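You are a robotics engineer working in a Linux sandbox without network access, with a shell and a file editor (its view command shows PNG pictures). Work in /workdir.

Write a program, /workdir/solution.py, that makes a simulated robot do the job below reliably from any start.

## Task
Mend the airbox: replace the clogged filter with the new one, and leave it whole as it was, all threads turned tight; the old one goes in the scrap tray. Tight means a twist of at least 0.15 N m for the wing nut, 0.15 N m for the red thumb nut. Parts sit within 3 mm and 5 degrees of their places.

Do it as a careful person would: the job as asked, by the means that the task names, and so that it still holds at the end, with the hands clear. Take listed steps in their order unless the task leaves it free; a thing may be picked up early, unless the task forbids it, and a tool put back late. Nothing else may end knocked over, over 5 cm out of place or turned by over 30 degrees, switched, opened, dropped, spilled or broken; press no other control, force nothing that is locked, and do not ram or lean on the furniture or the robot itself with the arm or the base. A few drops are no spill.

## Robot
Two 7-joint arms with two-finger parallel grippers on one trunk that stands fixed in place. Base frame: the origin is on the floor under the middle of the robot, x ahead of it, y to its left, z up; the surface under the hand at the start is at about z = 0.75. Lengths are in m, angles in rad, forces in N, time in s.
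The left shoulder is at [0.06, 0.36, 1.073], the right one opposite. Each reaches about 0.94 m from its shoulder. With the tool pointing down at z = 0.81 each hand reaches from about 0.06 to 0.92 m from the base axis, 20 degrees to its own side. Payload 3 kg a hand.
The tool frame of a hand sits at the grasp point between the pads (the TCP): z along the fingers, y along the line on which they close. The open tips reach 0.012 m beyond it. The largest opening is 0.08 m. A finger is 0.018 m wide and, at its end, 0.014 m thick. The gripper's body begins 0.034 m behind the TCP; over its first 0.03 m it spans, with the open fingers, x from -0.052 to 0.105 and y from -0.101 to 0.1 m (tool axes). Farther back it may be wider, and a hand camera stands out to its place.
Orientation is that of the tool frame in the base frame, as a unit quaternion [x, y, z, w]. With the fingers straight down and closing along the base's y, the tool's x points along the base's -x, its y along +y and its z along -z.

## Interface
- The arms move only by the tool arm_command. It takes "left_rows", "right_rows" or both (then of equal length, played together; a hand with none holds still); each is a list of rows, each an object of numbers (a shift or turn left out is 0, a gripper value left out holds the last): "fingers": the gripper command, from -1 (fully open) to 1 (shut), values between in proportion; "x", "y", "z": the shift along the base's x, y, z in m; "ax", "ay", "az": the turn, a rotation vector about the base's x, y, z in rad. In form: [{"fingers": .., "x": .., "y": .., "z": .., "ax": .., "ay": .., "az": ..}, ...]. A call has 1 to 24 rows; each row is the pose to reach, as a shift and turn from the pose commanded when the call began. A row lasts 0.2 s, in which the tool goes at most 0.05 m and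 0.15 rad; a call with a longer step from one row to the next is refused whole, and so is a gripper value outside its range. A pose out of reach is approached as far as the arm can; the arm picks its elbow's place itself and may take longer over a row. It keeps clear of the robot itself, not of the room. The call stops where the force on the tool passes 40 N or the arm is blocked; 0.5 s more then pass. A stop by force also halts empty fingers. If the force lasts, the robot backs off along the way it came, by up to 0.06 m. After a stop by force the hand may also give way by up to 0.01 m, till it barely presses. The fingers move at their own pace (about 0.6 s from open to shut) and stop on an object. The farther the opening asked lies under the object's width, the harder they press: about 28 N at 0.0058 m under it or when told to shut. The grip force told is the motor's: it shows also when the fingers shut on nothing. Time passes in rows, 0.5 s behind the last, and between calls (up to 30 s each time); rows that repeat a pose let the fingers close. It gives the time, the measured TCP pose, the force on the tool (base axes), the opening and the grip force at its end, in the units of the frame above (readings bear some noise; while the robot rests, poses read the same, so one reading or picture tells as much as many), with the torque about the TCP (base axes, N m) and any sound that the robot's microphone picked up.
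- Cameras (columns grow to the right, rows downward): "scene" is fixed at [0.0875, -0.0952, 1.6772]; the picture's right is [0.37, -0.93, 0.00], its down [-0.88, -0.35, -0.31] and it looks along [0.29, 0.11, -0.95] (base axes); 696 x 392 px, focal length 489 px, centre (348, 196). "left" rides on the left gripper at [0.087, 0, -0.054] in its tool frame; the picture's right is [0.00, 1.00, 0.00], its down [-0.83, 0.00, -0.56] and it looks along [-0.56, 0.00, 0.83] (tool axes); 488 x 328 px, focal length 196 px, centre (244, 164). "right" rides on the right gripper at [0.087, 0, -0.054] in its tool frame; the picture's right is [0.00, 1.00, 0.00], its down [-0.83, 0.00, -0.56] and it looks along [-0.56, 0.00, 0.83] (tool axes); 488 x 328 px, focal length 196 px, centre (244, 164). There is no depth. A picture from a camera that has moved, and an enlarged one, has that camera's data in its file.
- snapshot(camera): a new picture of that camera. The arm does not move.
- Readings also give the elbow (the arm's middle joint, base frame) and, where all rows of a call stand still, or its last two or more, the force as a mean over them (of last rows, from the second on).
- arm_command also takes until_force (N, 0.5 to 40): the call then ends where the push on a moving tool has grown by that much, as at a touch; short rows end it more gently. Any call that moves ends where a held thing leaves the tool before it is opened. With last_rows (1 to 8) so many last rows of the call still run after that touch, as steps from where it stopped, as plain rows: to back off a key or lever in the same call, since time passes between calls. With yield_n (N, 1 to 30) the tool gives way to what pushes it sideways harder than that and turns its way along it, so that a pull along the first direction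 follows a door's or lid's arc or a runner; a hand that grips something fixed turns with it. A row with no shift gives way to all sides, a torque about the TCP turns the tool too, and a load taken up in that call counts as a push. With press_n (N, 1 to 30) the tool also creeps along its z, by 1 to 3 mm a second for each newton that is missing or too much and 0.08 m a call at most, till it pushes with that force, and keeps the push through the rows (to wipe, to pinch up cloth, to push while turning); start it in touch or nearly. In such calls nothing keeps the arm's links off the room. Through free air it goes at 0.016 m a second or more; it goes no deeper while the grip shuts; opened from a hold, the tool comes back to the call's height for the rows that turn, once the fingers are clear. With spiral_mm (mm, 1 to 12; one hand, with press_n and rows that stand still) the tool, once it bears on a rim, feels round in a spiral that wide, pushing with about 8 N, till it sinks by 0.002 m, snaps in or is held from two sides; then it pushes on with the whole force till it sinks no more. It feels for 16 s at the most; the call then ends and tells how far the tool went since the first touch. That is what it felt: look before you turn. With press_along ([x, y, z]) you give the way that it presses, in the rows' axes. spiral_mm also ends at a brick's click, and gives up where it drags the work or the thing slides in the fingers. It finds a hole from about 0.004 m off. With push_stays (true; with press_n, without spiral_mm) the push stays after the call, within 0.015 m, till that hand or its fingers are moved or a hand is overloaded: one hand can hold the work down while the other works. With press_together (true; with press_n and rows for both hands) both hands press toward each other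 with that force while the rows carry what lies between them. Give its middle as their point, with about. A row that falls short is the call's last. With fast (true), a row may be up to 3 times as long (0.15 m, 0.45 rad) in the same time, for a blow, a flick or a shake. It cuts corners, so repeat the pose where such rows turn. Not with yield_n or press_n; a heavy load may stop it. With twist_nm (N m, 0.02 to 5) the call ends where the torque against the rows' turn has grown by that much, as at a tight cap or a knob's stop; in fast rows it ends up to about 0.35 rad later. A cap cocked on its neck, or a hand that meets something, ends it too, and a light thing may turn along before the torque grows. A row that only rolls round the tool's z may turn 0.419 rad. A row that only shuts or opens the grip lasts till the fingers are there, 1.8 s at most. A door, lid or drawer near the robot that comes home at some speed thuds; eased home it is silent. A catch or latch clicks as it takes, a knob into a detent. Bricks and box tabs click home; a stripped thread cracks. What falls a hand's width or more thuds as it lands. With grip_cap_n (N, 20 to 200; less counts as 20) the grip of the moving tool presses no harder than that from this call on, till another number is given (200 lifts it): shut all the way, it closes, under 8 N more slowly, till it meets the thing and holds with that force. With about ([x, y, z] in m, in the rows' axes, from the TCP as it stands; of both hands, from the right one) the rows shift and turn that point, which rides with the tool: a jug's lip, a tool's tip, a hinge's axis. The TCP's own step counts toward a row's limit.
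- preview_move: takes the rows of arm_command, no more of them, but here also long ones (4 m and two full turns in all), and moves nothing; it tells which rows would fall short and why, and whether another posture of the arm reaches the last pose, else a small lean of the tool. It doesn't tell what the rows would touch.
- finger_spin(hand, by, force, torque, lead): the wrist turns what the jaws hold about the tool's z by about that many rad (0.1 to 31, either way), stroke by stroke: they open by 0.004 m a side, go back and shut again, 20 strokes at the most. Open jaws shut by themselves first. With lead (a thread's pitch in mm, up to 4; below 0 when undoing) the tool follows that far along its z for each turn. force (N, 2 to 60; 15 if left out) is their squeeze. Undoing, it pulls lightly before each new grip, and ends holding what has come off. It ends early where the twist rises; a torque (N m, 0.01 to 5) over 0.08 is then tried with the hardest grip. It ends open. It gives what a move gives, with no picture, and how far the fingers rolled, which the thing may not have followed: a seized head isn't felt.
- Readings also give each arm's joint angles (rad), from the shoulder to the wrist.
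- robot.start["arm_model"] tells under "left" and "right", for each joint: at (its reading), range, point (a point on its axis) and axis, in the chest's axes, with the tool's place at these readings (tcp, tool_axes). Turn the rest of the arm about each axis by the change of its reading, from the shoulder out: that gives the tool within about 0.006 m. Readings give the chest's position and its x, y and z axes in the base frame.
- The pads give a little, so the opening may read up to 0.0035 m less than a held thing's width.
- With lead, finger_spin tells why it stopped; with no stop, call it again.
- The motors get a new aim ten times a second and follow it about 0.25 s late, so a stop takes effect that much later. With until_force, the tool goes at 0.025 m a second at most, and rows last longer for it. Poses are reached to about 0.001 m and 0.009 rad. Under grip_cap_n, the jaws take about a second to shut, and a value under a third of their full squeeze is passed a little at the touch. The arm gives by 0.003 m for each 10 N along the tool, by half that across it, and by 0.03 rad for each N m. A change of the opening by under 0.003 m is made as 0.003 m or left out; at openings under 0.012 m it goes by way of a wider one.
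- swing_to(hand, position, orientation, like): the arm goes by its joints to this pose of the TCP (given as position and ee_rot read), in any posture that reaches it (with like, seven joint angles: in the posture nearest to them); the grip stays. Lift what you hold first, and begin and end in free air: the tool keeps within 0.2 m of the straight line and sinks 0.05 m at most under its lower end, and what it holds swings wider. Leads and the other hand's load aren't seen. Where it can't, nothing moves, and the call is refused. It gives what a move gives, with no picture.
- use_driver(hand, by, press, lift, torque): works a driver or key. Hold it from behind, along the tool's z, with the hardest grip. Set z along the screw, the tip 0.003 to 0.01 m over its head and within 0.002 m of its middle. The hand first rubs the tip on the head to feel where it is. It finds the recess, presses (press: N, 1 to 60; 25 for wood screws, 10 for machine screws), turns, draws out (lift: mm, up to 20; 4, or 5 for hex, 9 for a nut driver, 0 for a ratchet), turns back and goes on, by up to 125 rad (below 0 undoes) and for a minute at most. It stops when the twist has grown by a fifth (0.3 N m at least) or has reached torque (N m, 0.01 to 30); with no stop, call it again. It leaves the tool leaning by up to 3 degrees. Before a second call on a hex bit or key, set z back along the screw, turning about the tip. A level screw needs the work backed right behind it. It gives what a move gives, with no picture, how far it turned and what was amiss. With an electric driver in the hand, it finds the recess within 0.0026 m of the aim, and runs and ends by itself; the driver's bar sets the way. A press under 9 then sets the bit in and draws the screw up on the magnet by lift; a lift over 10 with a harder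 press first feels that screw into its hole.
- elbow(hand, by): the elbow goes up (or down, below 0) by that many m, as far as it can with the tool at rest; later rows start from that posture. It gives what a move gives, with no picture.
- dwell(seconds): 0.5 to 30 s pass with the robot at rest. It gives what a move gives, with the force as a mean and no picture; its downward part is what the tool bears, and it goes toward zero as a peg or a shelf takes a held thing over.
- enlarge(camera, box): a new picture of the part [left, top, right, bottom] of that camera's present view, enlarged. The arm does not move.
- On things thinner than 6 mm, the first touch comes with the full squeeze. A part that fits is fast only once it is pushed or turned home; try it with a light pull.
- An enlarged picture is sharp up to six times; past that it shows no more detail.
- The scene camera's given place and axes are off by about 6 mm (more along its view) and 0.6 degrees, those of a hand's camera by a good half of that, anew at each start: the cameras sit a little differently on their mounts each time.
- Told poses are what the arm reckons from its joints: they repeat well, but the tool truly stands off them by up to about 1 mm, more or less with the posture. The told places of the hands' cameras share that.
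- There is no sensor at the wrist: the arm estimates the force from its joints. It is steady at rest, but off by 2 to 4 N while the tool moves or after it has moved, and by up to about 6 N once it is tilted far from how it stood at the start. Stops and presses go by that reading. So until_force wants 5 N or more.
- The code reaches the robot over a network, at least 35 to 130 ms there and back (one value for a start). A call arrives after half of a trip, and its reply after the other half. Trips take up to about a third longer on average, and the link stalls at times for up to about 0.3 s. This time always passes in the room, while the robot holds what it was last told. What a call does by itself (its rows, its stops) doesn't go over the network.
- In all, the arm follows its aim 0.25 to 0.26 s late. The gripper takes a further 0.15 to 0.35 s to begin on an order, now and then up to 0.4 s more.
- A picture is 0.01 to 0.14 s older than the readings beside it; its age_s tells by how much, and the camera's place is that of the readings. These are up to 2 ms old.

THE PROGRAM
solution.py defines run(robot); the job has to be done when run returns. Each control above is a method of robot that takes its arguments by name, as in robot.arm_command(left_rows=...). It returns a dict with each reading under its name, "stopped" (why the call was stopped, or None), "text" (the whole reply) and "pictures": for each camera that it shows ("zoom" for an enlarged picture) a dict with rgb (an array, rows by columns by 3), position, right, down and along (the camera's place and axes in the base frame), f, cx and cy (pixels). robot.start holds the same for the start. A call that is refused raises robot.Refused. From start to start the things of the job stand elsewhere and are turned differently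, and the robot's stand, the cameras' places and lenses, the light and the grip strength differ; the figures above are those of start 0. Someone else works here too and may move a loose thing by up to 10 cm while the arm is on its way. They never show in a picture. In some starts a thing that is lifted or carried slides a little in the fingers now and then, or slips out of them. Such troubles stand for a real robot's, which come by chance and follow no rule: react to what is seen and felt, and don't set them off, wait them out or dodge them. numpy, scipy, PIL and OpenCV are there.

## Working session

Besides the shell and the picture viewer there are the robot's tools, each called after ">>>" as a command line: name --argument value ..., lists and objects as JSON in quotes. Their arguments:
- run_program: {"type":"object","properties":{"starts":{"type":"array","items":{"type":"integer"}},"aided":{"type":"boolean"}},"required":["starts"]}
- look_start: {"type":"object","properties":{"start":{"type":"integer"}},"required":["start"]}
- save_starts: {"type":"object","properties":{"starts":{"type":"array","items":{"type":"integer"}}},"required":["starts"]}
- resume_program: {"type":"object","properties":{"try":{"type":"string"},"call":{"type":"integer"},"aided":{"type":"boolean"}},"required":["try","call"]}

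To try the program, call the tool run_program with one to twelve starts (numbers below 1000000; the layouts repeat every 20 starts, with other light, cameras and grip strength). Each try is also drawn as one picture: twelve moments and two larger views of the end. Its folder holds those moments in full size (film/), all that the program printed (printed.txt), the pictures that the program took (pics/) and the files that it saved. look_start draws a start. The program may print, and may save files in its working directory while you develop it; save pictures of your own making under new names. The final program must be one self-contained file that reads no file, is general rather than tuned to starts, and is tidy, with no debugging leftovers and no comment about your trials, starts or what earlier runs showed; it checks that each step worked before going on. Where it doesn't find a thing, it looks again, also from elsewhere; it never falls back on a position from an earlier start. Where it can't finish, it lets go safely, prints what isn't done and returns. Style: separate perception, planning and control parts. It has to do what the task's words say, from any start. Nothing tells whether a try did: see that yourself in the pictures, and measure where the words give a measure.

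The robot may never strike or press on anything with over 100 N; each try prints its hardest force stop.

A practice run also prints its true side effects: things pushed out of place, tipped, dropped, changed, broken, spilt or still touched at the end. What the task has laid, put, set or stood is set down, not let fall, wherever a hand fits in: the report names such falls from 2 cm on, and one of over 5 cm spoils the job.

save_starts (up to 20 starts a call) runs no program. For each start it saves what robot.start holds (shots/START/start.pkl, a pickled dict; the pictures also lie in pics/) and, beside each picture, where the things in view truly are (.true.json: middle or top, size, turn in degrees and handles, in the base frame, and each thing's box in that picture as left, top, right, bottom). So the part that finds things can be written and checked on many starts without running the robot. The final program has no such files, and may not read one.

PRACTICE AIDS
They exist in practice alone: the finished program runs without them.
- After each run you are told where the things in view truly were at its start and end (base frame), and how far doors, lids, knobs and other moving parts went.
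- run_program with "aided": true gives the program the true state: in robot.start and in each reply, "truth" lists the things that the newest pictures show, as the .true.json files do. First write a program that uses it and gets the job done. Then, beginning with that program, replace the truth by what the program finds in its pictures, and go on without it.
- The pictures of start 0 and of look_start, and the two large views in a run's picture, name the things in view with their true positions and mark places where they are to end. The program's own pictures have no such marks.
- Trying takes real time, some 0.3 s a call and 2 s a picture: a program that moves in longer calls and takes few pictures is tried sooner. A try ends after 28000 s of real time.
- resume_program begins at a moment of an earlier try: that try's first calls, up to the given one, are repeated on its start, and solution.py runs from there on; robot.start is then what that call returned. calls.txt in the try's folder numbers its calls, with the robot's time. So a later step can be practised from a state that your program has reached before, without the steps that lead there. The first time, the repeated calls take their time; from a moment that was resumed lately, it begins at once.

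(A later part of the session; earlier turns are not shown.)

```bash
cd /workdir && for s in 2 6 7 8 11 12; do echo == $s; grep -B2 -A1 'the force on' runs/014_start$s/log.txt | cut -c1-150; done; grep -h -i 'force on' runs/014_start6/calls.txt | head -3 | cut -c1-400; grep -E '^(turned|last|rise)' runs/014_start[128]/log.txt | cut -d: -f2- | cut -c1-130
```

```text
== 2
hold c107 left thumb nut at[0.3862, -0.5166, 0.7953] yaw59.7 err[0.17 0.39 0.3 ] tyaw44.0 tilt1 0.8170 p[-0.71 -0.02 13.99] r[0. 0. 0.]
  c108 t228 n9 {'until_force': 7} p[0.3861, -0.5174, 0.7683] y1.04 F[0.0, -0.2, 0.3] Mz0.27 w0.0223 g41.3  
  c109 t230 n5 {'until_force': 6} p[0.3861, -0.5183, 0.7639] y1.05 F[-0.2, -0.5, -1.0] Mz0.11 w0.0223 g40.6 stopped in row 5 (right hand): the force o
down c109 left thumb nut -0.0001
--
hold c126 cover at[0.3622, -0.3606, 0.7954] yaw0.4 err[0.24 0.48 0.41] tyaw0.0 tilt0 0.7095 p[-0.08  0.4  19.19] r[ 0.01  0.2  -0.28]
  c127 t253 n9 {'until_force': 7} p[0.362, -0.3619, 0.7735] y0.00 F[-0.7, -0.3, -1.2] Mz0.13 w0.054 g40.5  
  c128 t254 n5 {'until_force': 6} p[0.362, -0.361, 0.7698] y0.00 F[-0.5, -1.2, -1.0] Mz0.27 w0.054 g41.1 stopped in row 5 (right hand): the force on t
down c128 cover 0.0006
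--
  c138 t266 n6 {'until_force': 8} p[0.4573, -0.1012, 0.8406] y1.74 F[0.6, 0.5, 0.4] Mz0.28 w0.046 g0.1  
  c139 t268 n1  p[0.4573, -0.1012, 0.8407] y1.74 F[0.2, 0.1, 0.4] Mz0.28 w0.012 g40.8  
  c140 t270 n11 {'press_n': 20} p[0.4563, -0.1003, 0.8393] y2.17 F[-0.5, -1.8, 1.2] Mz0.28 w0.0114 g41.4 stopped in row 8 (right hand): the force on t
  c141 t275 n17  p[0.4576, -0.1003, 0.8412] y-3.07 F[-2.6, 0.2, -0.5] Mz0.04 w0.0329 g41.3  
--
  c238 t453 n5 {'until_force': 6} p[0.4564, -0.1004, 0.8954] y0.18 F[-0.5, -0.9, -0.3] Mz-0.03 w0.0203 g0.0  
  c239 t457 n16 {'until_force': 7} p[0.457, -0.1003, 0.8173] y0.18 F[0.1, -1.0, 0.8] Mz0.1 w0.0204 g0.1  
  c240 t459 n5 {'until_force': 6} p[0.4575, -0.1006, 0.8132] y0.18 F[-0.1, -0.4, 0.0] Mz0.12 w0.0204 g0.0 stopped in row 5 (right hand): the force on 
fit c240 new filter 0.0000 [ 0.46 -0.32]
--
  c263 t484 n5 {'until_force': 6} p[0.4607, -0.1009, 0.8526] y0.20 F[-0.9, -0.8, -0.9] Mz0.09 w0.025 g40.7  
  c264 t485 n5 {'until_force': 7} p[0.4602, -0.1005, 0.8325] y0.20 F[-0.3, -0.5, -1.4] Mz-0.03 w0.025 g41.0  
  c265 t487 n4 {'until_force': 6} p[0.4607, -0.1005, 0.8283] y0.20 F[0.4, -1.1, 0.0] Mz0.08 w0.025 g40.6 stopped in row 4 (right hand): the force on t
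fit c265 end plate -0.0003 [0.44 0.21]
--
  c286 t509 n1  p[0.457, -0.1014, 0.8592] y0.19 F[-1.1, -1.2, 0.6] Mz0.24 w0.0117 g40.7  
over c286 [0.05 0.03 2.96]
  c287 t511 n5 {'until_force': 6} p[0.4569, -0.1011, 0.854] y0.19 F[-1.3, -0.4, 0.0] Mz0.12 w0.0117 g41.0 stopped in row 5 (right hand): the force on 
fit c287 wing nut 0.0046 [-0.05  0.33]
--
  c299 t520 n5 {'until_force': 6} p[0.4599, -0.1009, 0.8512] y0.19 F[0.7, -2.3, 1.0] Mz0.32 w0.0117 g40.7  
  c300 t521 n1 {'until_force': 7} p[0.4592, -0.1014, 0.8505] y0.19 F[1.3, -0.8, 1.0] Mz0.19 w0.0117 g41.3  
  c301 t522 n4 {'until_force': 6} p[0.4576, -0.1009, 0.8471] y0.19 F[1.6, -0.8, 1.2] Mz0.11 w0.0117 g41.2 stopped in row 4 (right hand): the force on 
fit c301 wing nut -0.0007 [-1.31  0.15]
--
  c363 t660 n5 {'until_force': 6} p[0.4593, -0.1007, 0.8511] y0.19 F[-0.6, -1.3, -0.5] Mz0.36 w0.054 g40.6  
  c364 t660 n2 {'until_force': 7} p[0.4593, -0.0996, 0.8428] y0.19 F[-1.3, -2.0, -1.5] Mz0.12 w0.054 g40.6  
  c365 t662 n5 {'until_force': 6} p[0.4595, -0.1013, 0.8391] y0.19 F[-1.6, -1.3, 4.0] Mz-0.12 w0.054 g40.6 stopped in row 5 (right hand): the force on
fit c365 cover 0.0003 [ 0.09 -0.89]
--
  c387 t685 n5 {'until_force': 6} p[0.4761, -0.1785, 0.8459] y0.21 F[-0.6, -0.3, 0.3] Mz0.22 w0.0229 g40.9  
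  c388 t686 n1 {'until_force': 7} p[0.4751, -0.1789, 0.8461] y0.21 F[1.4, -0.9, 0.9] Mz0.05 w0.0229 g40.7  
  c389 t687 n3 {'until_force': 6} p[0.4748, -0.1791, 0.8442] y0.21 F[1.1, -0.7, 1.3] Mz0.09 w0.0229 g41.5 stopped in row 3 (right hand): the force on 
fit c389 right thumb nut -0.0000 [-0.67 -0.19]
--
  c446 t799 n5 {'until_force': 6} p[0.4437, -0.0221, 0.8457] y0.19 F[-0.5, -2.0, 0.9] Mz-0.01 w0.0229 g41.1  
  c447 t800 n1 {'until_force': 7} p[0.4436, -0.0221, 0.8456] y0.19 F[-0.5, -2.0, 1.0] Mz-0.02 w0.0229 g41.4  
  c448 t801 n3 {'until_force': 6} p[0.4428, -0.0222, 0.8434] y0.19 F[-0.5, -0.7, 0.9] Mz0.32 w0.0229 g40.7 stopped in row 3 (right hand): the force on
fit c448 left thumb nut -0.0004 [-0.36 -0.16]
== 6
hold c68 right thumb nut at[0.4907, 0.1874, 0.7949] yaw-0.3 err[-0.33 -0.62 -0.09] tyaw-22.0 tilt0 0.7177 p[ 0.12  0.07 14.59] r[0. 0. 0.]
  c69 t130 n9 {'until_force': 7} p[0.4915, 0.1871, 0.7688] y-0.01 F[1.1, 0.1, 0.9] Mz0.1 w0.0222 g42.3  
  c70 t132 n5 {'until_force': 6} p[0.4916, 0.1864, 0.7645] y-0.01 F[0.4, 0.4, 0.0] Mz0.09 w0.0218 g42.1 stopped in row 5 (right hand): the force on t 
down c70 right thumb nut -0.0001
--
hold c109 left thumb nut at[0.4673, -0.3521, 0.7956] yaw0.1 err[ 0.25 -0.2  -0.39] tyaw15.0 tilt1 0.7529 p[ 0.48  0.47 14.19] r[0. 0. 0.]
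  c110 t235 n9 {'until_force': 7} p[0.4671, -0.3535, 0.7682] y0.00 F[-0.2, 0.5, 0.9] Mz0.09 w0.0222 g42.2  
  c111 t237 n5 {'until_force': 6} p[0.4678, -0.3541, 0.764] y0.00 F[0.5, 0.3, 1.0] Mz-0.06 w0.0222 g41.9 stopped in row 5 (right hand): the force on t
down c111 left thumb nut -0.0002
--
hold c128 cover at[0.3714, -0.4482, 0.7944] yaw-0.1 err[-0.57 -0.15 -0.62] tyaw0.0 tilt0 0.6387 p[-0.03  0.66 19.62] r[-0.   -0.   -0.17]
  c129 t262 n9 {'until_force': 7} p[0.3708, -0.4498, 0.7738] y-0.00 F[-0.1, 0.1, -0.3] Mz0.08 w0.0538 g42.2  
  c130 t264 n5 {'until_force': 6} p[0.3713, -0.4494, 0.7695] y-0.00 F[0.9, 0.9, 1.0] Mz0.05 w0.0538 g42.3 stopped in row 5 (right hand): the force on 
down c130 cover -0.0001
--
  c140 t278 n6 {'until_force': 8} p[0.3441, -0.0785, 0.8401] y1.44 F[0.7, 0.1, -0.1] Mz0.18 w0.046 g0.1  
  c141 t280 n1  p[0.3441, -0.0787, 0.84] y1.44 F[1.1, -1.0, 0.4] Mz0.17 w0.0121 g42.0  
  c142 t281 n12 {'press_n': 20} p[0.3435, -0.0784, 0.8396] y1.44 F[0.8, 0.4, 0.7] Mz0.14 w0.0121 g42.0 stopped in row 3 (right hand): the force on t 
  c143 t285 n15  p[0.3453, -0.0784, 0.8408] y-2.93 F[0.6, 0.3, 0.9] Mz0.13 w0.0023 g41.6  
== 7
hold c66 right thumb nut at[0.3751, 0.2992, 0.7954] yaw0.2 err[ 0.11  0.23 -0.6 ] tyaw-46.0 tilt0 0.7822 p[-1.1  -0.37 13.8 ] r[0. 0. 0.]
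  c67 t124 n9 {'until_force': 7} p[0.3739, 0.2991, 0.7678] y0.00 F[0.8, 0.4, -2.7] Mz-0.08 w0.0229 g37.6  
  c68 t126 n5 {'until_force': 6} p[0.3728, 0.2997, 0.7634] y0.00 F[1.6, 0.2, -0.8] Mz-0.01 w0.0229 g37.5 stopped in row 5 (right hand): the force on t
down c68 right thumb nut -0.0004
--
hold c126 cover at[0.5537, -0.2412, 0.795] yaw-30.2 err[-0.26 -0.19  0.  ] tyaw-30.0 tilt0 0.6976 p[ 0.5  -0.04 19.4 ] r[-0.    0.    0.22]
  c127 t247 n9 {'until_force': 7} p[0.5546, -0.2407, 0.7741] y-0.52 F[1.9, 0.4, -3.4] Mz-0.02 w0.0539 g38.7  
  c128 t249 n5 {'until_force': 6} p[0.5551, -0.2407, 0.7697] y-0.52 F[0.6, 1.0, -1.8] Mz-0.16 w0.0539 g37.8 stopped in row 5 (right hand): the force o
down c128 cover 0.0003
--
  c141 t267 n1  p[0.43, -0.0113, 0.8395] y3.07 F[-0.3, 0.3, 6.4] Mz-0.26 w0.0113 g38.3  
  c142 t274 n19  p[0.4314, -0.0112, 0.8382] y3.07 F[0.3, -2.0, -1.6] Mz0.08 w0.0232 g38.2  
  c143 t277 n19  p[0.4318, -0.0113, 0.8407] y-0.07 F[0.7, 1.4, -1.8] Mz-0.09 w0.0188 g0.4 stopped in row 11 (right hand): the force on  
== 8
hold c108 left thumb nut at[0.5087, -0.4954, 0.7955] yaw-60.3 err[ 0.72 -0.42 -0.48] tyaw-65.0 tilt0 0.6704 p[ 0.21  0.03 14.27] r[0. 0. 0.]
  c109 t229 n9 {'until_force': 7} p[0.5094, -0.4963, 0.7682] y-1.05 F[-0.2, -0.4, -2.1] Mz0.04 w0.023 g37.3  
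  c110 t231 n4 {'until_force': 6} p[0.5091, -0.4968, 0.764] y-1.05 F[-0.5, -0.5, -1.6] Mz0.07 w0.023 g36.9 stopped in row 4 (right hand): the force on
down c110 left thumb nut -0.0003
--
hold c127 cover at[0.4238, -0.3642, 0.7955] yaw0.6 err[ 0.91 -0.21  0.5 ] tyaw0.0 tilt0 0.6826 p[ 0.58 -0.3  18.71] r[ 0.    0.   -0.29]
  c128 t253 n9 {'until_force': 7} p[0.4254, -0.3639, 0.7736] y0.01 F[-1.1, -0.5, -3.9] Mz0.07 w0.054 g36.4  
  c129 t255 n5 {'until_force': 6} p[0.4256, -0.3641, 0.7691] y0.01 F[0.2, -0.1, -2.6] Mz-0.02 w0.054 g37.0 stopped in row 5 (right hand): the force on
down c129 cover 0.0004
--
  c139 t267 n6 {'until_force': 8} p[0.4886, -0.1183, 0.8401] y1.43 F[0.5, 1.4, -0.2] Mz0.12 w0.0459 g0.1  
  c140 t268 n1  p[0.4886, -0.1183, 0.84] y1.43 F[0.3, 1.7, -0.4] Mz0.06 w0.0119 g36.8  
  c141 t272 n11 {'press_n': 20} p[0.4878, -0.1176, 0.8396] y2.99 F[-1.2, -1.4, -0.5] Mz-0.09 w0.0113 g37.0 stopped in row 11 (right hand): the force o
  c142 t277 n19  p[0.4892, -0.1173, 0.8424] y-3.11 F[-2.7, -3.8, 0.6] Mz0.0 w0.0111 g37.3  
--
  c237 t453 n5 {'until_force': 6} p[0.4902, -0.1173, 0.8941] y-0.11 F[0.5, 1.1, -1.1] Mz0.12 w0.0208 g0.0  
  c238 t457 n16 {'until_force': 7} p[0.4897, -0.1178, 0.8169] y-0.11 F[-1.1, 1.1, 0.1] Mz0.12 w0.0208 g0.0  
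  c239 t459 n5 {'until_force': 6} p[0.4905, -0.1173, 0.8133] y-0.11 F[-0.6, 0.9, -0.3] Mz0.06 w0.0208 g0.0 stopped in row 5 (right hand): the force on
fit c239 new filter 0.0008 [0.38 0.05]
--
  c262 t483 n5 {'until_force': 6} p[0.4903, -0.1169, 0.8528] y-0.13 F[0.5, -0.2, -2.2] Mz0.05 w0.0251 g36.3  
  c263 t484 n5 {'until_force': 7} p[0.4904, -0.1172, 0.8323] y-0.13 F[-0.8, 0.2, -2.1] Mz0.16 w0.0251 g36.5  
  c264 t486 n4 {'until_force': 6} p[0.4906, -0.1166, 0.8284] y-0.13 F[0.0, -0.2, -0.9] Mz0.15 w0.0251 g36.9 stopped in row 4 (right hand): the force o
fit c264 end plate -0.0001 [0.37 0.1 ]
--
  c285 t509 n1  p[0.4839, -0.1169, 0.8582] y-0.13 F[0.9, 0.2, -1.2] Mz0.13 w0.0119 g36.9  
over c285 [-0.16 -0.36  2.92]
  c286 t511 n5 {'until_force': 6} p[0.484, -0.1159, 0.8536] y-0.13 F[0.5, -0.9, -0.8] Mz0.25 w0.0119 g36.8 stopped in row 5 (right hand): the force on
fit c286 wing nut 0.0051 [-0.06  0.64]
--
  c297 t519 n1  p[0.4839, -0.1159, 0.8592] y-0.12 F[-0.7, 0.5, -1.3] Mz0.23 w0.0119 g37.3  
over c297 [0.55 0.33 3.18]
  c298 t520 n5 {'until_force': 6} p[0.4832, -0.1168, 0.8535] y-0.13 F[-0.8, -0.8, -1.1] Mz0.14 w0.0119 g36.8 stopped in row 5 (right hand): the force 
fit c298 wing nut 0.0043 [-0.15 -0.57]
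--
  c310 t530 n5 {'until_force': 6} p[0.4811, -0.1163, 0.8537] y-0.13 F[-1.0, 0.2, -0.2] Mz0.14 w0.0119 g37.6  
  c311 t531 n1 {'until_force': 7} p[0.4811, -0.1163, 0.8538] y-0.13 F[-0.9, 0.3, -0.3] Mz0.13 w0.0119 g36.6  
  c312 t532 n4 {'until_force': 6} p[0.4811, -0.1164, 0.8535] y-0.13 F[-0.9, 0.2, -0.3] Mz0.12 w0.0119 g37.2 stopped in row 2 (right hand): the force o
fit c312 wing nut 0.0027 [ 0.12 -0.48]
--
  c324 t541 n5 {'until_force': 6} p[0.4808, -0.1158, 0.8548] y-0.12 F[-1.3, 1.1, -1.7] Mz0.17 w0.0119 g37.2  
  c325 t542 n1 {'until_force': 7} p[0.4808, -0.1162, 0.8536] y-0.12 F[-1.2, 1.2, -1.5] Mz0.22 w0.0119 g37.3  
  c326 t543 n3 {'until_force': 6} p[0.4808, -0.1162, 0.8535] y-0.12 F[-1.7, 1.5, -1.3] Mz0.09 w0.0119 g37.0 stopped in row 3 (right hand): the force o
fit c326 wing nut 0.0022 [ 0.16 -0.49]
--
  c338 t552 n5 {'until_force': 6} p[0.4879, -0.1173, 0.8494] y-0.12 F[0.4, 0.4, -1.7] Mz0.16 w0.0119 g37.0  
  c339 t553 n1 {'until_force': 7} p[0.4878, -0.1172, 0.8493] y-0.12 F[0.5, 0.4, -1.7] Mz0.14 w0.0119 g37.0  
  c340 t554 n4 {'until_force': 6} p[0.4873, -0.1168, 0.8465] y-0.12 F[-0.6, 0.6, -2.2] Mz0.02 w0.0119 g37.0 stopped in row 4 (right hand): the force o
fit c340 wing nut -0.0001 [-0.21 -0.12]
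--
turned c361 wing nut 34.3515 T([0.488, -0.118, 0.836], 20.0, 0) H([0.502, -0.12], -98.0)
  c362 t635 n11  p[0.49, -0.1177, 0.8401] y3.11 F[-0.7, -1.5, 0.6] Mz0.05 w0.0113 g37.2  
  c363 t636 n24 {'press_n': 20, 'twist_nm': 0.3} p[0.4899, -0.1177, 0.8397] y3.11 F[-1.3, -2.1, -0.9] Mz0.07 w0.0113 g36.7 stopped in row 3 (right han
turned c364 wing nut 34.3515 T([0.488, -0.118, 0.836], 20.0, 0) H([0.502, -0.12], -98.0)
--
  c398 t688 n6 {'until_force': 6} p[0.4897, -0.1172, 0.8508] y-0.13 F[-0.4, -0.7, -2.6] Mz0.21 w0.054 g36.7  
  c399 t688 n2 {'until_force': 7} p[0.4901, -0.1164, 0.8439] y-0.13 F[-1.0, -2.0, -2.4] Mz0.13 w0.054 g36.6  
  c400 t690 n5 {'until_force': 6} p[0.49, -0.1159, 0.8394] y-0.13 F[-0.3, -1.2, -2.1] Mz0.18 w0.054 g36.9 stopped in row 5 (right hand): the force on 
fit c400 cover 0.0001 [0.36 0.53]
--
  c423 t718 n5 {'until_force': 6} p[0.4787, -0.1958, 0.8459] y-0.13 F[0.4, 0.1, -1.5] Mz0.1 w0.0232 g37.2  
  c424 t719 n1 {'until_force': 7} p[0.4788, -0.1959, 0.8459] y-0.13 F[0.7, 0.4, -1.7] Mz0.11 w0.0232 g37.2  
  c425 t720 n3 {'until_force': 6} p[0.479, -0.1963, 0.844] y-0.13 F[0.6, 0.4, -1.8] Mz0.19 w0.0232 g37.1 stopped in row 3 (right hand): the force on t
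fit c425 right thumb nut -0.0001 [ 0.34 -0.64]
--
  c482 t832 n5 {'until_force': 6} p[0.4976, -0.0386, 0.8461] y-0.11 F[0.3, -0.8, -0.8] Mz0.01 w0.0224 g36.9  
  c483 t833 n1 {'until_force': 7} p[0.4969, -0.0383, 0.8462] y-0.11 F[1.6, -1.0, -0.8] Mz0.02 w0.0224 g37.2  
  c484 t834 n3 {'until_force': 6} p[0.4969, -0.038, 0.8437] y-0.11 F[-0.1, 0.0, -0.5] Mz0.16 w0.0224 g36.4 stopped in row 3 (right hand): the force on
fit c484 left thumb nut -0.0003 [-0.42  0.31]
--
  c505 t907 n1  p[0.4969, -0.0379, 0.8367] y-0.30 F[0.6, -2.5, 4.2] Mz0.09 w0.0232 g36.7  
turned c506 left thumb nut 35.1368 T([0.496, -0.038, 0.833], -11.0, 0) H([0.501, -0.119], -96.0)
  c507 t911 n11  p[0.4951, -0.0386, 0.8368] y2.84 F[-1.6, -3.1, 0.2] Mz-0.02 w0.0232 g37.5 stopped in row 11 (right hand): the force on  
  c508 t913 n24 {'press_n': 20, 'twist_nm': 0.3} p[0.4968, -0.0376, 0.8367] y2.68 F[-1.2, -2.2, -1.6] Mz0.08 w0.0232 g1.2 stopped in row 5 (right hand
== 11
hold c130 cover at[0.4129, -0.1905, 0.7962] yaw0.5 err[-0.09  0.46  0.18] tyaw0.0 tilt0 0.7236 p[ 0.59  0.05 19.52] r[-0.   -0.   -0.36]
  c131 t268 n9 {'until_force': 7} p[0.4137, -0.1912, 0.7727] y0.00 F[1.2, 1.1, -0.3] Mz-0.01 w0.054 g43.4  
  c132 t270 n4 {'until_force': 6} p[0.414, -0.1913, 0.7693] y0.00 F[0.3, 2.0, 5.0] Mz-0.2 w0.054 g43.9 stopped in row 4 (right hand): the force on t 
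down c132 cover -0.0002
--
  c142 t283 n6 {'until_force': 8} p[0.4661, 0.0528, 0.8408] y1.57 F[0.5, 0.4, -1.0] Mz0.14 w0.0461 g0.0  
  c143 t285 n1  p[0.4661, 0.0529, 0.8403] y1.57 F[0.2, -0.1, -0.8] Mz0.13 w0.0119 g43.8  
  c144 t288 n12 {'press_n': 20} p[0.4662, 0.052, 0.8397] y-3.02 F[-1.3, 1.6, 1.5] Mz-0.14 w0.0115 g44.1 stopped in row 12 (right hand): the force on  
  c145 t294 n19  p[0.466, 0.0529, 0.8412] y-2.88 F[-1.1, 1.5, 0.4] Mz0.09 w0.0115 g44.3  
--
hold c175 wing nut at[0.5339, -0.3241, 0.7952] yaw89.6 err[ 0.85 -0.11  0.16] tyaw-90.0 tilt0 0.6282 p[ 1.7  -0.46 13.64] r[0.  0.  0.3]
  c176 t387 n9 {'until_force': 7} p[0.5325, -0.3215, 0.7671] y1.57 F[-0.5, 1.4, 0.7] Mz0.19 w0.0119 g44.2  
  c177 t389 n4 {'until_force': 6} p[0.5325, -0.3214, 0.7634] y1.57 F[-1.1, 1.4, 1.8] Mz0.11 w0.0119 g43.5 stopped in row 4 (right hand): the force on 
down c177 wing nut -0.0002
--
  c248 t483 n5 {'until_force': 6} p[0.4611, 0.052, 0.8946] y0.68 F[-0.3, 0.3, -0.8] Mz0.05 w0.0212 g0.1  
  c249 t487 n16 {'until_force': 7} p[0.4612, 0.0517, 0.8162] y0.68 F[0.6, 0.9, 0.4] Mz0.13 w0.0212 g0.1  
  c250 t489 n5 {'until_force': 6} p[0.4607, 0.0523, 0.8127] y0.68 F[0.5, 0.4, 1.4] Mz0.04 w0.0212 g0.0 stopped in row 5 (right hand): the force on t 
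fit c250 new filter 0.0005 [-0.47  0.27]
--
  c273 t517 n5 {'until_force': 6} p[0.4602, 0.0518, 0.8532] y0.69 F[-0.1, 1.2, -0.5] Mz0.11 w0.0248 g44.0  
  c274 t518 n4 {'until_force': 7} p[0.4601, 0.052, 0.8339] y0.69 F[-0.8, 0.9, 0.7] Mz0.1 w0.0248 g44.4  
  c275 t520 n5 {'until_force': 6} p[0.4607, 0.0519, 0.8296] y0.69 F[-0.5, 1.3, 1.5] Mz-0.02 w0.0248 g43.5 stopped in row 5 (right hand): the force on 
fit c275 end plate -0.0000 [0.06 0.19]
--
  c297 t546 n5 {'until_force': 6} p[0.4559, 0.0469, 0.8542] y0.69 F[1.2, 0.2, 0.7] Mz0.18 w0.0119 g44.1  
  c298 t547 n1 {'until_force': 7} p[0.4557, 0.0469, 0.854] y0.69 F[1.0, 0.2, 0.5] Mz0.16 w0.0119 g44.3  
  c299 t548 n4 {'until_force': 6} p[0.4561, 0.0471, 0.8535] y0.69 F[1.0, 0.3, 0.6] Mz0.22 w0.0119 g43.4 stopped in row 4 (right hand): the force on t 
fit c299 wing nut 0.0024 [ 0.26 -0.03]
--
  c311 t558 n5 {'until_force': 6} p[0.4555, 0.0485, 0.8534] y0.69 F[0.0, 1.2, 0.3] Mz0.21 w0.0119 g44.1  
  c312 t559 n1 {'until_force': 7} p[0.4559, 0.048, 0.8534] y0.69 F[-0.4, 2.0, 2.3] Mz0.2 w0.0119 g43.8  
  c313 t560 n4 {'until_force': 6} p[0.456, 0.0474, 0.8535] y0.69 F[0.0, 0.9, 0.1] Mz0.15 w0.0119 g43.8 stopped in row 3 (right hand): the force on t 
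fit c313 wing nut 0.0034 [ 0.07 -0.41]
--
  c324 t568 n1  p[0.458, 0.0491, 0.8602] y0.69 F[0.6, 1.8, -0.7] Mz0.09 w0.0119 g44.0  
over c324 [0.34 0.13 4.06]
  c325 t570 n6 {'until_force': 6} p[0.4577, 0.0487, 0.8533] y0.69 F[0.5, 1.1, -0.3] Mz0.04 w0.0119 g43.9 stopped in row 6 (right hand): the force on t
fit c325 wing nut 0.0040 [ 0.04 -0.27]
--
  c337 t580 n5 {'until_force': 6} p[0.4586, 0.0496, 0.8534] y0.69 F[-0.9, 0.8, 4.5] Mz0.17 w0.0119 g43.5  
  c338 t581 n1 {'until_force': 7} p[0.4586, 0.0497, 0.8534] y0.69 F[0.4, 1.5, 6.1] Mz0.16 w0.0119 g44.0  
  c339 t583 n4 {'until_force': 6} p[0.4586, 0.0498, 0.8534] y0.69 F[-0.2, 2.0, 0.1] Mz0.01 w0.0119 g44.1 stopped in row 4 (right hand): the force on t
fit c339 wing nut 0.0046 [0.52 0.4 ]
--
  c351 t592 n5 {'until_force': 6} p[0.4581, 0.0487, 0.8534] y0.69 F[-0.4, 0.9, 1.0] Mz0.1 w0.0119 g43.8  
  c352 t593 n1 {'until_force': 7} p[0.4577, 0.0482, 0.8533] y0.69 F[0.3, 1.1, 3.1] Mz0.08 w0.0119 g43.5  
  c353 t594 n4 {'until_force': 6} p[0.4575, 0.0481, 0.8533] y0.69 F[-0.7, 0.7, 1.0] Mz0.08 w0.0119 g44.1 stopped in row 2 (right hand): the force on t
fit c353 wing nut 0.0036 [ 0.1 -0.7]
== 12
  c138 t265 n6 {'until_force': 8} p[0.4883, -0.075, 0.8404] y0.97 F[-0.1, 0.1, 2.1] Mz0.04 w0.0461 g0.3  
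  c139 t266 n1  p[0.4884, -0.0752, 0.8404] y0.97 F[0.0, 0.1, 2.0] Mz0.04 w0.0119 g34.0  
  c140 t268 n13 {'press_n': 20} p[0.4886, -0.0744, 0.8394] y1.15 F[0.1, 0.7, 0.3] Mz0.11 w0.0119 g33.8 stopped in row 6 (right hand): the force on t 
  c141 t273 n14  p[0.489, -0.0755, 0.8418] y-2.92 F[-3.7, 0.6, 2.7] Mz-0.16 w0.0113 g33.7  
--
hold c172 wing nut at[0.4261, -0.4843, 0.794] yaw60.7 err[ 1.08  1.74 -1.04] tyaw60.0 tilt0 0.6261 p[-0.79  0.14 14.23] r[ 0.    0.   -0.68]
  c173 t366 n8 {'until_force': 7} p[0.4248, -0.4858, 0.768] y1.05 F[-0.4, -0.9, 0.6] Mz0.13 w0.0119 g33.5  
  c174 t368 n4 {'until_force': 6} p[0.4247, -0.4855, 0.7625] y1.05 F[0.3, 0.6, -0.2] Mz0.11 w0.0119 g34.1 stopped in row 4 (right hand): the force on 
down c174 wing nut -0.0017
--
  c238 t452 n6 {'until_force': 6} p[0.4878, -0.0759, 0.8939] y-0.79 F[-1.2, -0.5, 1.7] Mz-0.05 w0.0203 g0.2  
  c239 t456 n16 {'until_force': 7} p[0.4879, -0.0753, 0.8164] y-0.79 F[-2.9, 1.5, 3.5] Mz-0.05 w0.0203 g0.1  
  c240 t457 n5 {'until_force': 6} p[0.4886, -0.0758, 0.8126] y-0.79 F[-0.2, -0.3, 1.6] Mz-0.05 w0.0203 g0.1 stopped in row 5 (right hand): the force o
fit c240 new filter 0.0008 [0.2  0.16]
--
  c262 t481 n1  p[0.4895, -0.0755, 0.8614] y-0.79 F[-1.0, 0.8, -0.4] Mz0.09 w0.0235 g34.0  
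over c262 [ 0.85 -0.09  3.32]
  c263 t483 n5 {'until_force': 6} p[0.4887, -0.0752, 0.8554] y-0.79 F[-2.0, -0.8, 0.4] Mz0.09 w0.0235 g34.3 stopped in row 5 (right hand): the force o
fit c263 end plate 0.0253 [0.05 0.21]
rise c54 right thumb nut at[0.3608, -0.1394, 0.8301] yaw-14.0 err[-0.16  0.59  0.11] tyaw-29.0 tilt0 0.7861 0.0061
rise c95 left thumb nut at[0.4, 0.0154, 0.8298] yaw-14.0 err[ 0.02  0.4  -0.16] tyaw5.0 tilt0 0.7264 0.0058
rise c159 wing nut at[0.3828, -0.0626, 0.8318] yaw132.0 err[-0.17 -0.59 -1.16] tyaw132.0 tilt0 0.6984 0.0048
turned c312 wing nut 32.0842 T([0.385, -0.065, 0.836], 132.0, 0) H([0.399, -0.069], -107.0)
turned c316 wing nut 35.2258 T([0.387, -0.064, 0.835], -27.0, 0) H([0.4, -0.069], -108.0)
turned c320 wing nut 38.3611 T([0.386, -0.067, 0.835], 154.0, 0) H([0.4, -0.071], -108.0)
turned c323 wing nut 38.6794 T([0.388, -0.07, 0.835], 133.0, 0) H([0.401, -0.074], -109.0)
last c325 wing nut 0.0017 T([0.388, -0.07, 0.835], 133.0, 0) H([0.402, -0.074], -109.0)
last c327 wing nut 0.0028 T([0.389, -0.07, 0.835], 132.0, 0) H([0.402, -0.074], -108.0)
last c329 wing nut 0.0000 T([0.388, -0.07, 0.835], 132.0, 0) H([0.402, -0.074], -108.0)
rise c334 wing nut at[0.386, -0.0685, 0.8295] yaw-48.6 err[-2.05  0.51  2.52] tyaw132.0 tilt0 0.6745 0.0025
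turned c411 right thumb nut 32.0026 T([0.364, -0.146, 0.834], -158.0, 0) H([0.402, -0.075], -108.0)
turned c415 right thumb nut 35.1499 T([0.365, -0.146, 0.833], 23.0, 0) H([0.403, -0.074], -108.0)
turned c418 right thumb nut 38.0345 T([0.364, -0.146, 0.833], -136.0, 0) H([0.402, -0.074], -107.0)
last c420 right thumb nut 0.2711 T([0.364, -0.146, 0.833], -151.0, 0) H([0.401, -0.074], -107.0)
last c422 right thumb nut 0.0100 T([0.364, -0.147, 0.833], -151.0, 0) H([0.401, -0.074], -107.0)
last c424 right thumb nut 0.0071 T([0.364, -0.147, 0.833], -151.0, 0) H([0.401, -0.074], -107.0)
rise c429 right thumb nut at[0.3643, -0.1466, 0.8241] yaw-17.9 err[0.27 0.4  0.09] tyaw-61.0 tilt0 0.8000 0.0001
turned c470 left thumb nut 32.0000 T([0.41, 0.005, 0.834], 28.0, 0) H([0.4, -0.075], -107.0)
turned c474 left thumb nut 35.1371 T([0.411, 0.005, 0.833], -152.0, 0) H([0.4, -0.075], -107.0)
turned c477 left thumb nut 36.0899 T([0.411, 0.005, 0.833], 152.0, 0) H([0.401, -0.076], -107.0)
last c479 left thumb nut 0.0655 T([0.412, 0.006, 0.833], 148.0, 0) H([0.401, -0.075], -108.0)
last c481 left thumb nut 0.0027 T([0.413, 0.006, 0.833], 148.0, 0) H([0.401, -0.074], -108.0)
last c483 left thumb nut 0.0350 T([0.413, 0.006, 0.833], 146.0, 0) H([0.401, -0.074], -108.0)
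rise c488 left thumb nut at[0.4131, 0.0067, 0.8249] yaw-16.1 err[-0.87  0.66  0.86] tyaw236.0 tilt0 0.7335 0.0009
rise c54 right thumb nut at[0.4648, -0.1819, 0.83] yaw6.7 err[-0.24  0.15 -0.01] tyaw-39.0 tilt0 0.8013 0.0060
rise c95 left thumb nut at[0.447, -0.0223, 0.83] yaw6.7 err[ 0.04  0.72 -0.  ] tyaw-9.0 tilt0 0.6931 0.0060
rise c158 wing nut at[0.4577, -0.1, 0.8327] yaw106.5 err[ 0.72  0.01 -0.29] tyaw107.0 tilt0 0.8098 0.0057
turned c324 wing nut 34.7859 T([0.457, -0.101, 0.835], 179.0, 0) H([0.471, -0.099], -80.0)
turned c328 wing nut 37.9335 T([0.459, -0.1, 0.835], 14.0, 0) H([0.473, -0.098], -80.0)
turned c331 wing nut 38.2251 T([0.458, -0.102, 0.835], 3.0, 0) H([0.472, -0.098], -77.0)
last c334 wing nut 0.4307 T([0.459, -0.101, 0.835], -20.0, 0) H([0.472, -0.098], -78.0)
last c336 wing nut 0.1718 T([0.459, -0.101, 0.835], -28.0, 0) H([0.472, -0.098], -78.0)
last c338 wing nut 0.0089 T([0.459, -0.101, 0.835], -29.0, 0) H([0.473, -0.098], -78.0)
rise c343 wing nut at[0.4594, -0.1002, 0.8266] yaw-29.9 err[ 0.39  0.79 -0.4 ] tyaw-29.0 tilt0 0.6660 -0.0004
turned c408 right thumb nut 32.0066 T([0.475, -0.179, 0.834], -158.0, 0) H([0.473, -0.098], -79.0)
turned c412 right thumb nut 35.1463 T([0.475, -0.179, 0.833], 22.0, 0) H([0.473, -0.098], -79.0)
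turned c415 right thumb nut 37.6309 T([0.475, -0.179, 0.833], -118.0, 0) H([0.474, -0.097], -79.0)
last c417 right thumb nut 0.0220 T([0.475, -0.179, 0.833], -119.0, 0) H([0.474, -0.098], -79.0)
last c419 right thumb nut 0.0100 T([0.475, -0.179, 0.833], -119.0, 0) H([0.474, -0.098], -79.0)
last c421 right thumb nut -0.0000 T([0.475, -0.179, 0.833], -119.0, 0) H([0.473, -0.098], -79.0)
rise c426 right thumb nut at[0.4756, -0.1785, 0.824] yaw11.9 err[ 0.57  0.45 -0.02] tyaw-29.0 tilt0 0.7614 -0.0000
turned c467 left thumb nut 31.9993 T([0.444, -0.022, 0.834], -67.0, 0) H([0.473, -0.098], -79.0)
turned c471 left thumb nut 35.1389 T([0.444, -0.022, 0.833], 113.0, 0) H([0.474, -0.097], -79.0)
turned c474 left thumb nut 36.3602 T([0.445, -0.023, 0.833], 42.0, 0) H([0.474, -0.098], -79.0)
last c476 left thumb nut 0.2591 T([0.446, -0.022, 0.833], 27.0, 0) H([0.475, -0.097], -79.0)
last c478 left thumb nut 0.0200 T([0.447, -0.021, 0.833], 26.0, 0) H([0.475, -0.097], -79.0)
last c480 left thumb nut 0.0200 T([0.447, -0.02, 0.833], 25.0, 0) H([0.475, -0.097], -80.0)
rise c485 left thumb nut at[0.4475, -0.0197, 0.8243] yaw10.9 err[0.55 0.27 0.28] tyaw115.0 tilt0 0.6637 0.0003
rise c54 right thumb nut at[0.4751, -0.1958, 0.8304] yaw-9.9 err[0.05 0.24 0.36] tyaw-44.0 tilt0 0.7046 0.0064
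rise c96 left thumb nut at[0.5025, -0.0387, 0.8302] yaw-9.9 err[0.5  0.33 0.25] tyaw-14.0 tilt0 0.6681 0.0062
rise c159 wing nut at[0.4898, -0.1171, 0.8334] yaw159.8 err[ 0.75 -0.07  0.45] tyaw160.0 tilt0 0.7109 0.0064
turned c361 wing nut 34.3515 T([0.488, -0.118, 0.836], 20.0, 0) H([0.502, -0.12], -98.0)
turned c364 wing nut 34.3515 T([0.488, -0.118, 0.836], 20.0, 0) H([0.502, -0.12], -98.0)
last c367 wing nut 0.4365 T([0.488, -0.118, 0.835], -5.0, 0) H([0.502, -0.12], -98.0)
last c370 wing nut 0.4405 T([0.489, -0.117, 0.835], -30.0, 0) H([0.503, -0.119], -98.0)
last c373 wing nut 0.4396 T([0.489, -0.117, 0.835], -55.0, 0) H([0.503, -0.119], -98.0)
rise c378 wing nut at[0.4891, -0.1167, 0.828] yaw-54.8 err[0.15 0.29 1.04] tyaw-55.0 tilt0 0.7415 0.0010
turned c444 right thumb nut 31.9964 T([0.479, -0.198, 0.834], 44.0, 0) H([0.504, -0.12], -98.0)
turned c448 right thumb nut 35.1380 T([0.479, -0.197, 0.833], -141.0, 0) H([0.504, -0.12], -98.0)
turned c451 right thumb nut 37.4063 T([0.478, -0.198, 0.833], 88.0, 0) H([0.501, -0.12], -96.0)
last c453 right thumb nut 0.0122 T([0.479, -0.198, 0.833], 88.0, 0) H([0.501, -0.12], -96.0)
last c455 right thumb nut 0.0040 T([0.479, -0.198, 0.833], 87.0, 0) H([0.501, -0.12], -96.0)
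last c457 right thumb nut 0.0062 T([0.478, -0.198, 0.833], 87.0, 0) H([0.501, -0.12], -96.0)
rise c462 right thumb nut at[0.4786, -0.1975, 0.8245] yaw-7.5 err[0.64 0.47 0.49] tyaw177.0 tilt0 0.7357 0.0005
turned c502 left thumb nut 31.9992 T([0.496, -0.039, 0.834], 166.0, 0) H([0.501, -0.12], -96.0)
turned c506 left thumb nut 35.1368 T([0.496, -0.038, 0.833], -11.0, 0) H([0.501, -0.119], -96.0)
turned c509 left thumb nut 35.2934 T([0.493, -0.037, 0.833], -13.0, 0) H([0.5, -0.118], -95.0)
last c511 left thumb nut 0.0063 T([0.493, -0.037, 0.833], -13.0, 0) H([0.5, -0.118], -95.0)
last c513 left thumb nut 0.0019 T([0.493, -0.037, 0.833], -12.0, 0) H([0.5, -0.118], -95.0)
last c515 left thumb nut 0.0373 T([0.493, -0.036, 0.833], -14.0, 0) H([0.5, -0.117], -95.0)
rise c520 left thumb nut at[0.4936, -0.0361, 0.8248] yaw-6.4 err[ 0.58 -0.11  0.84] tyaw76.0 tilt0 0.7114 0.0008
```

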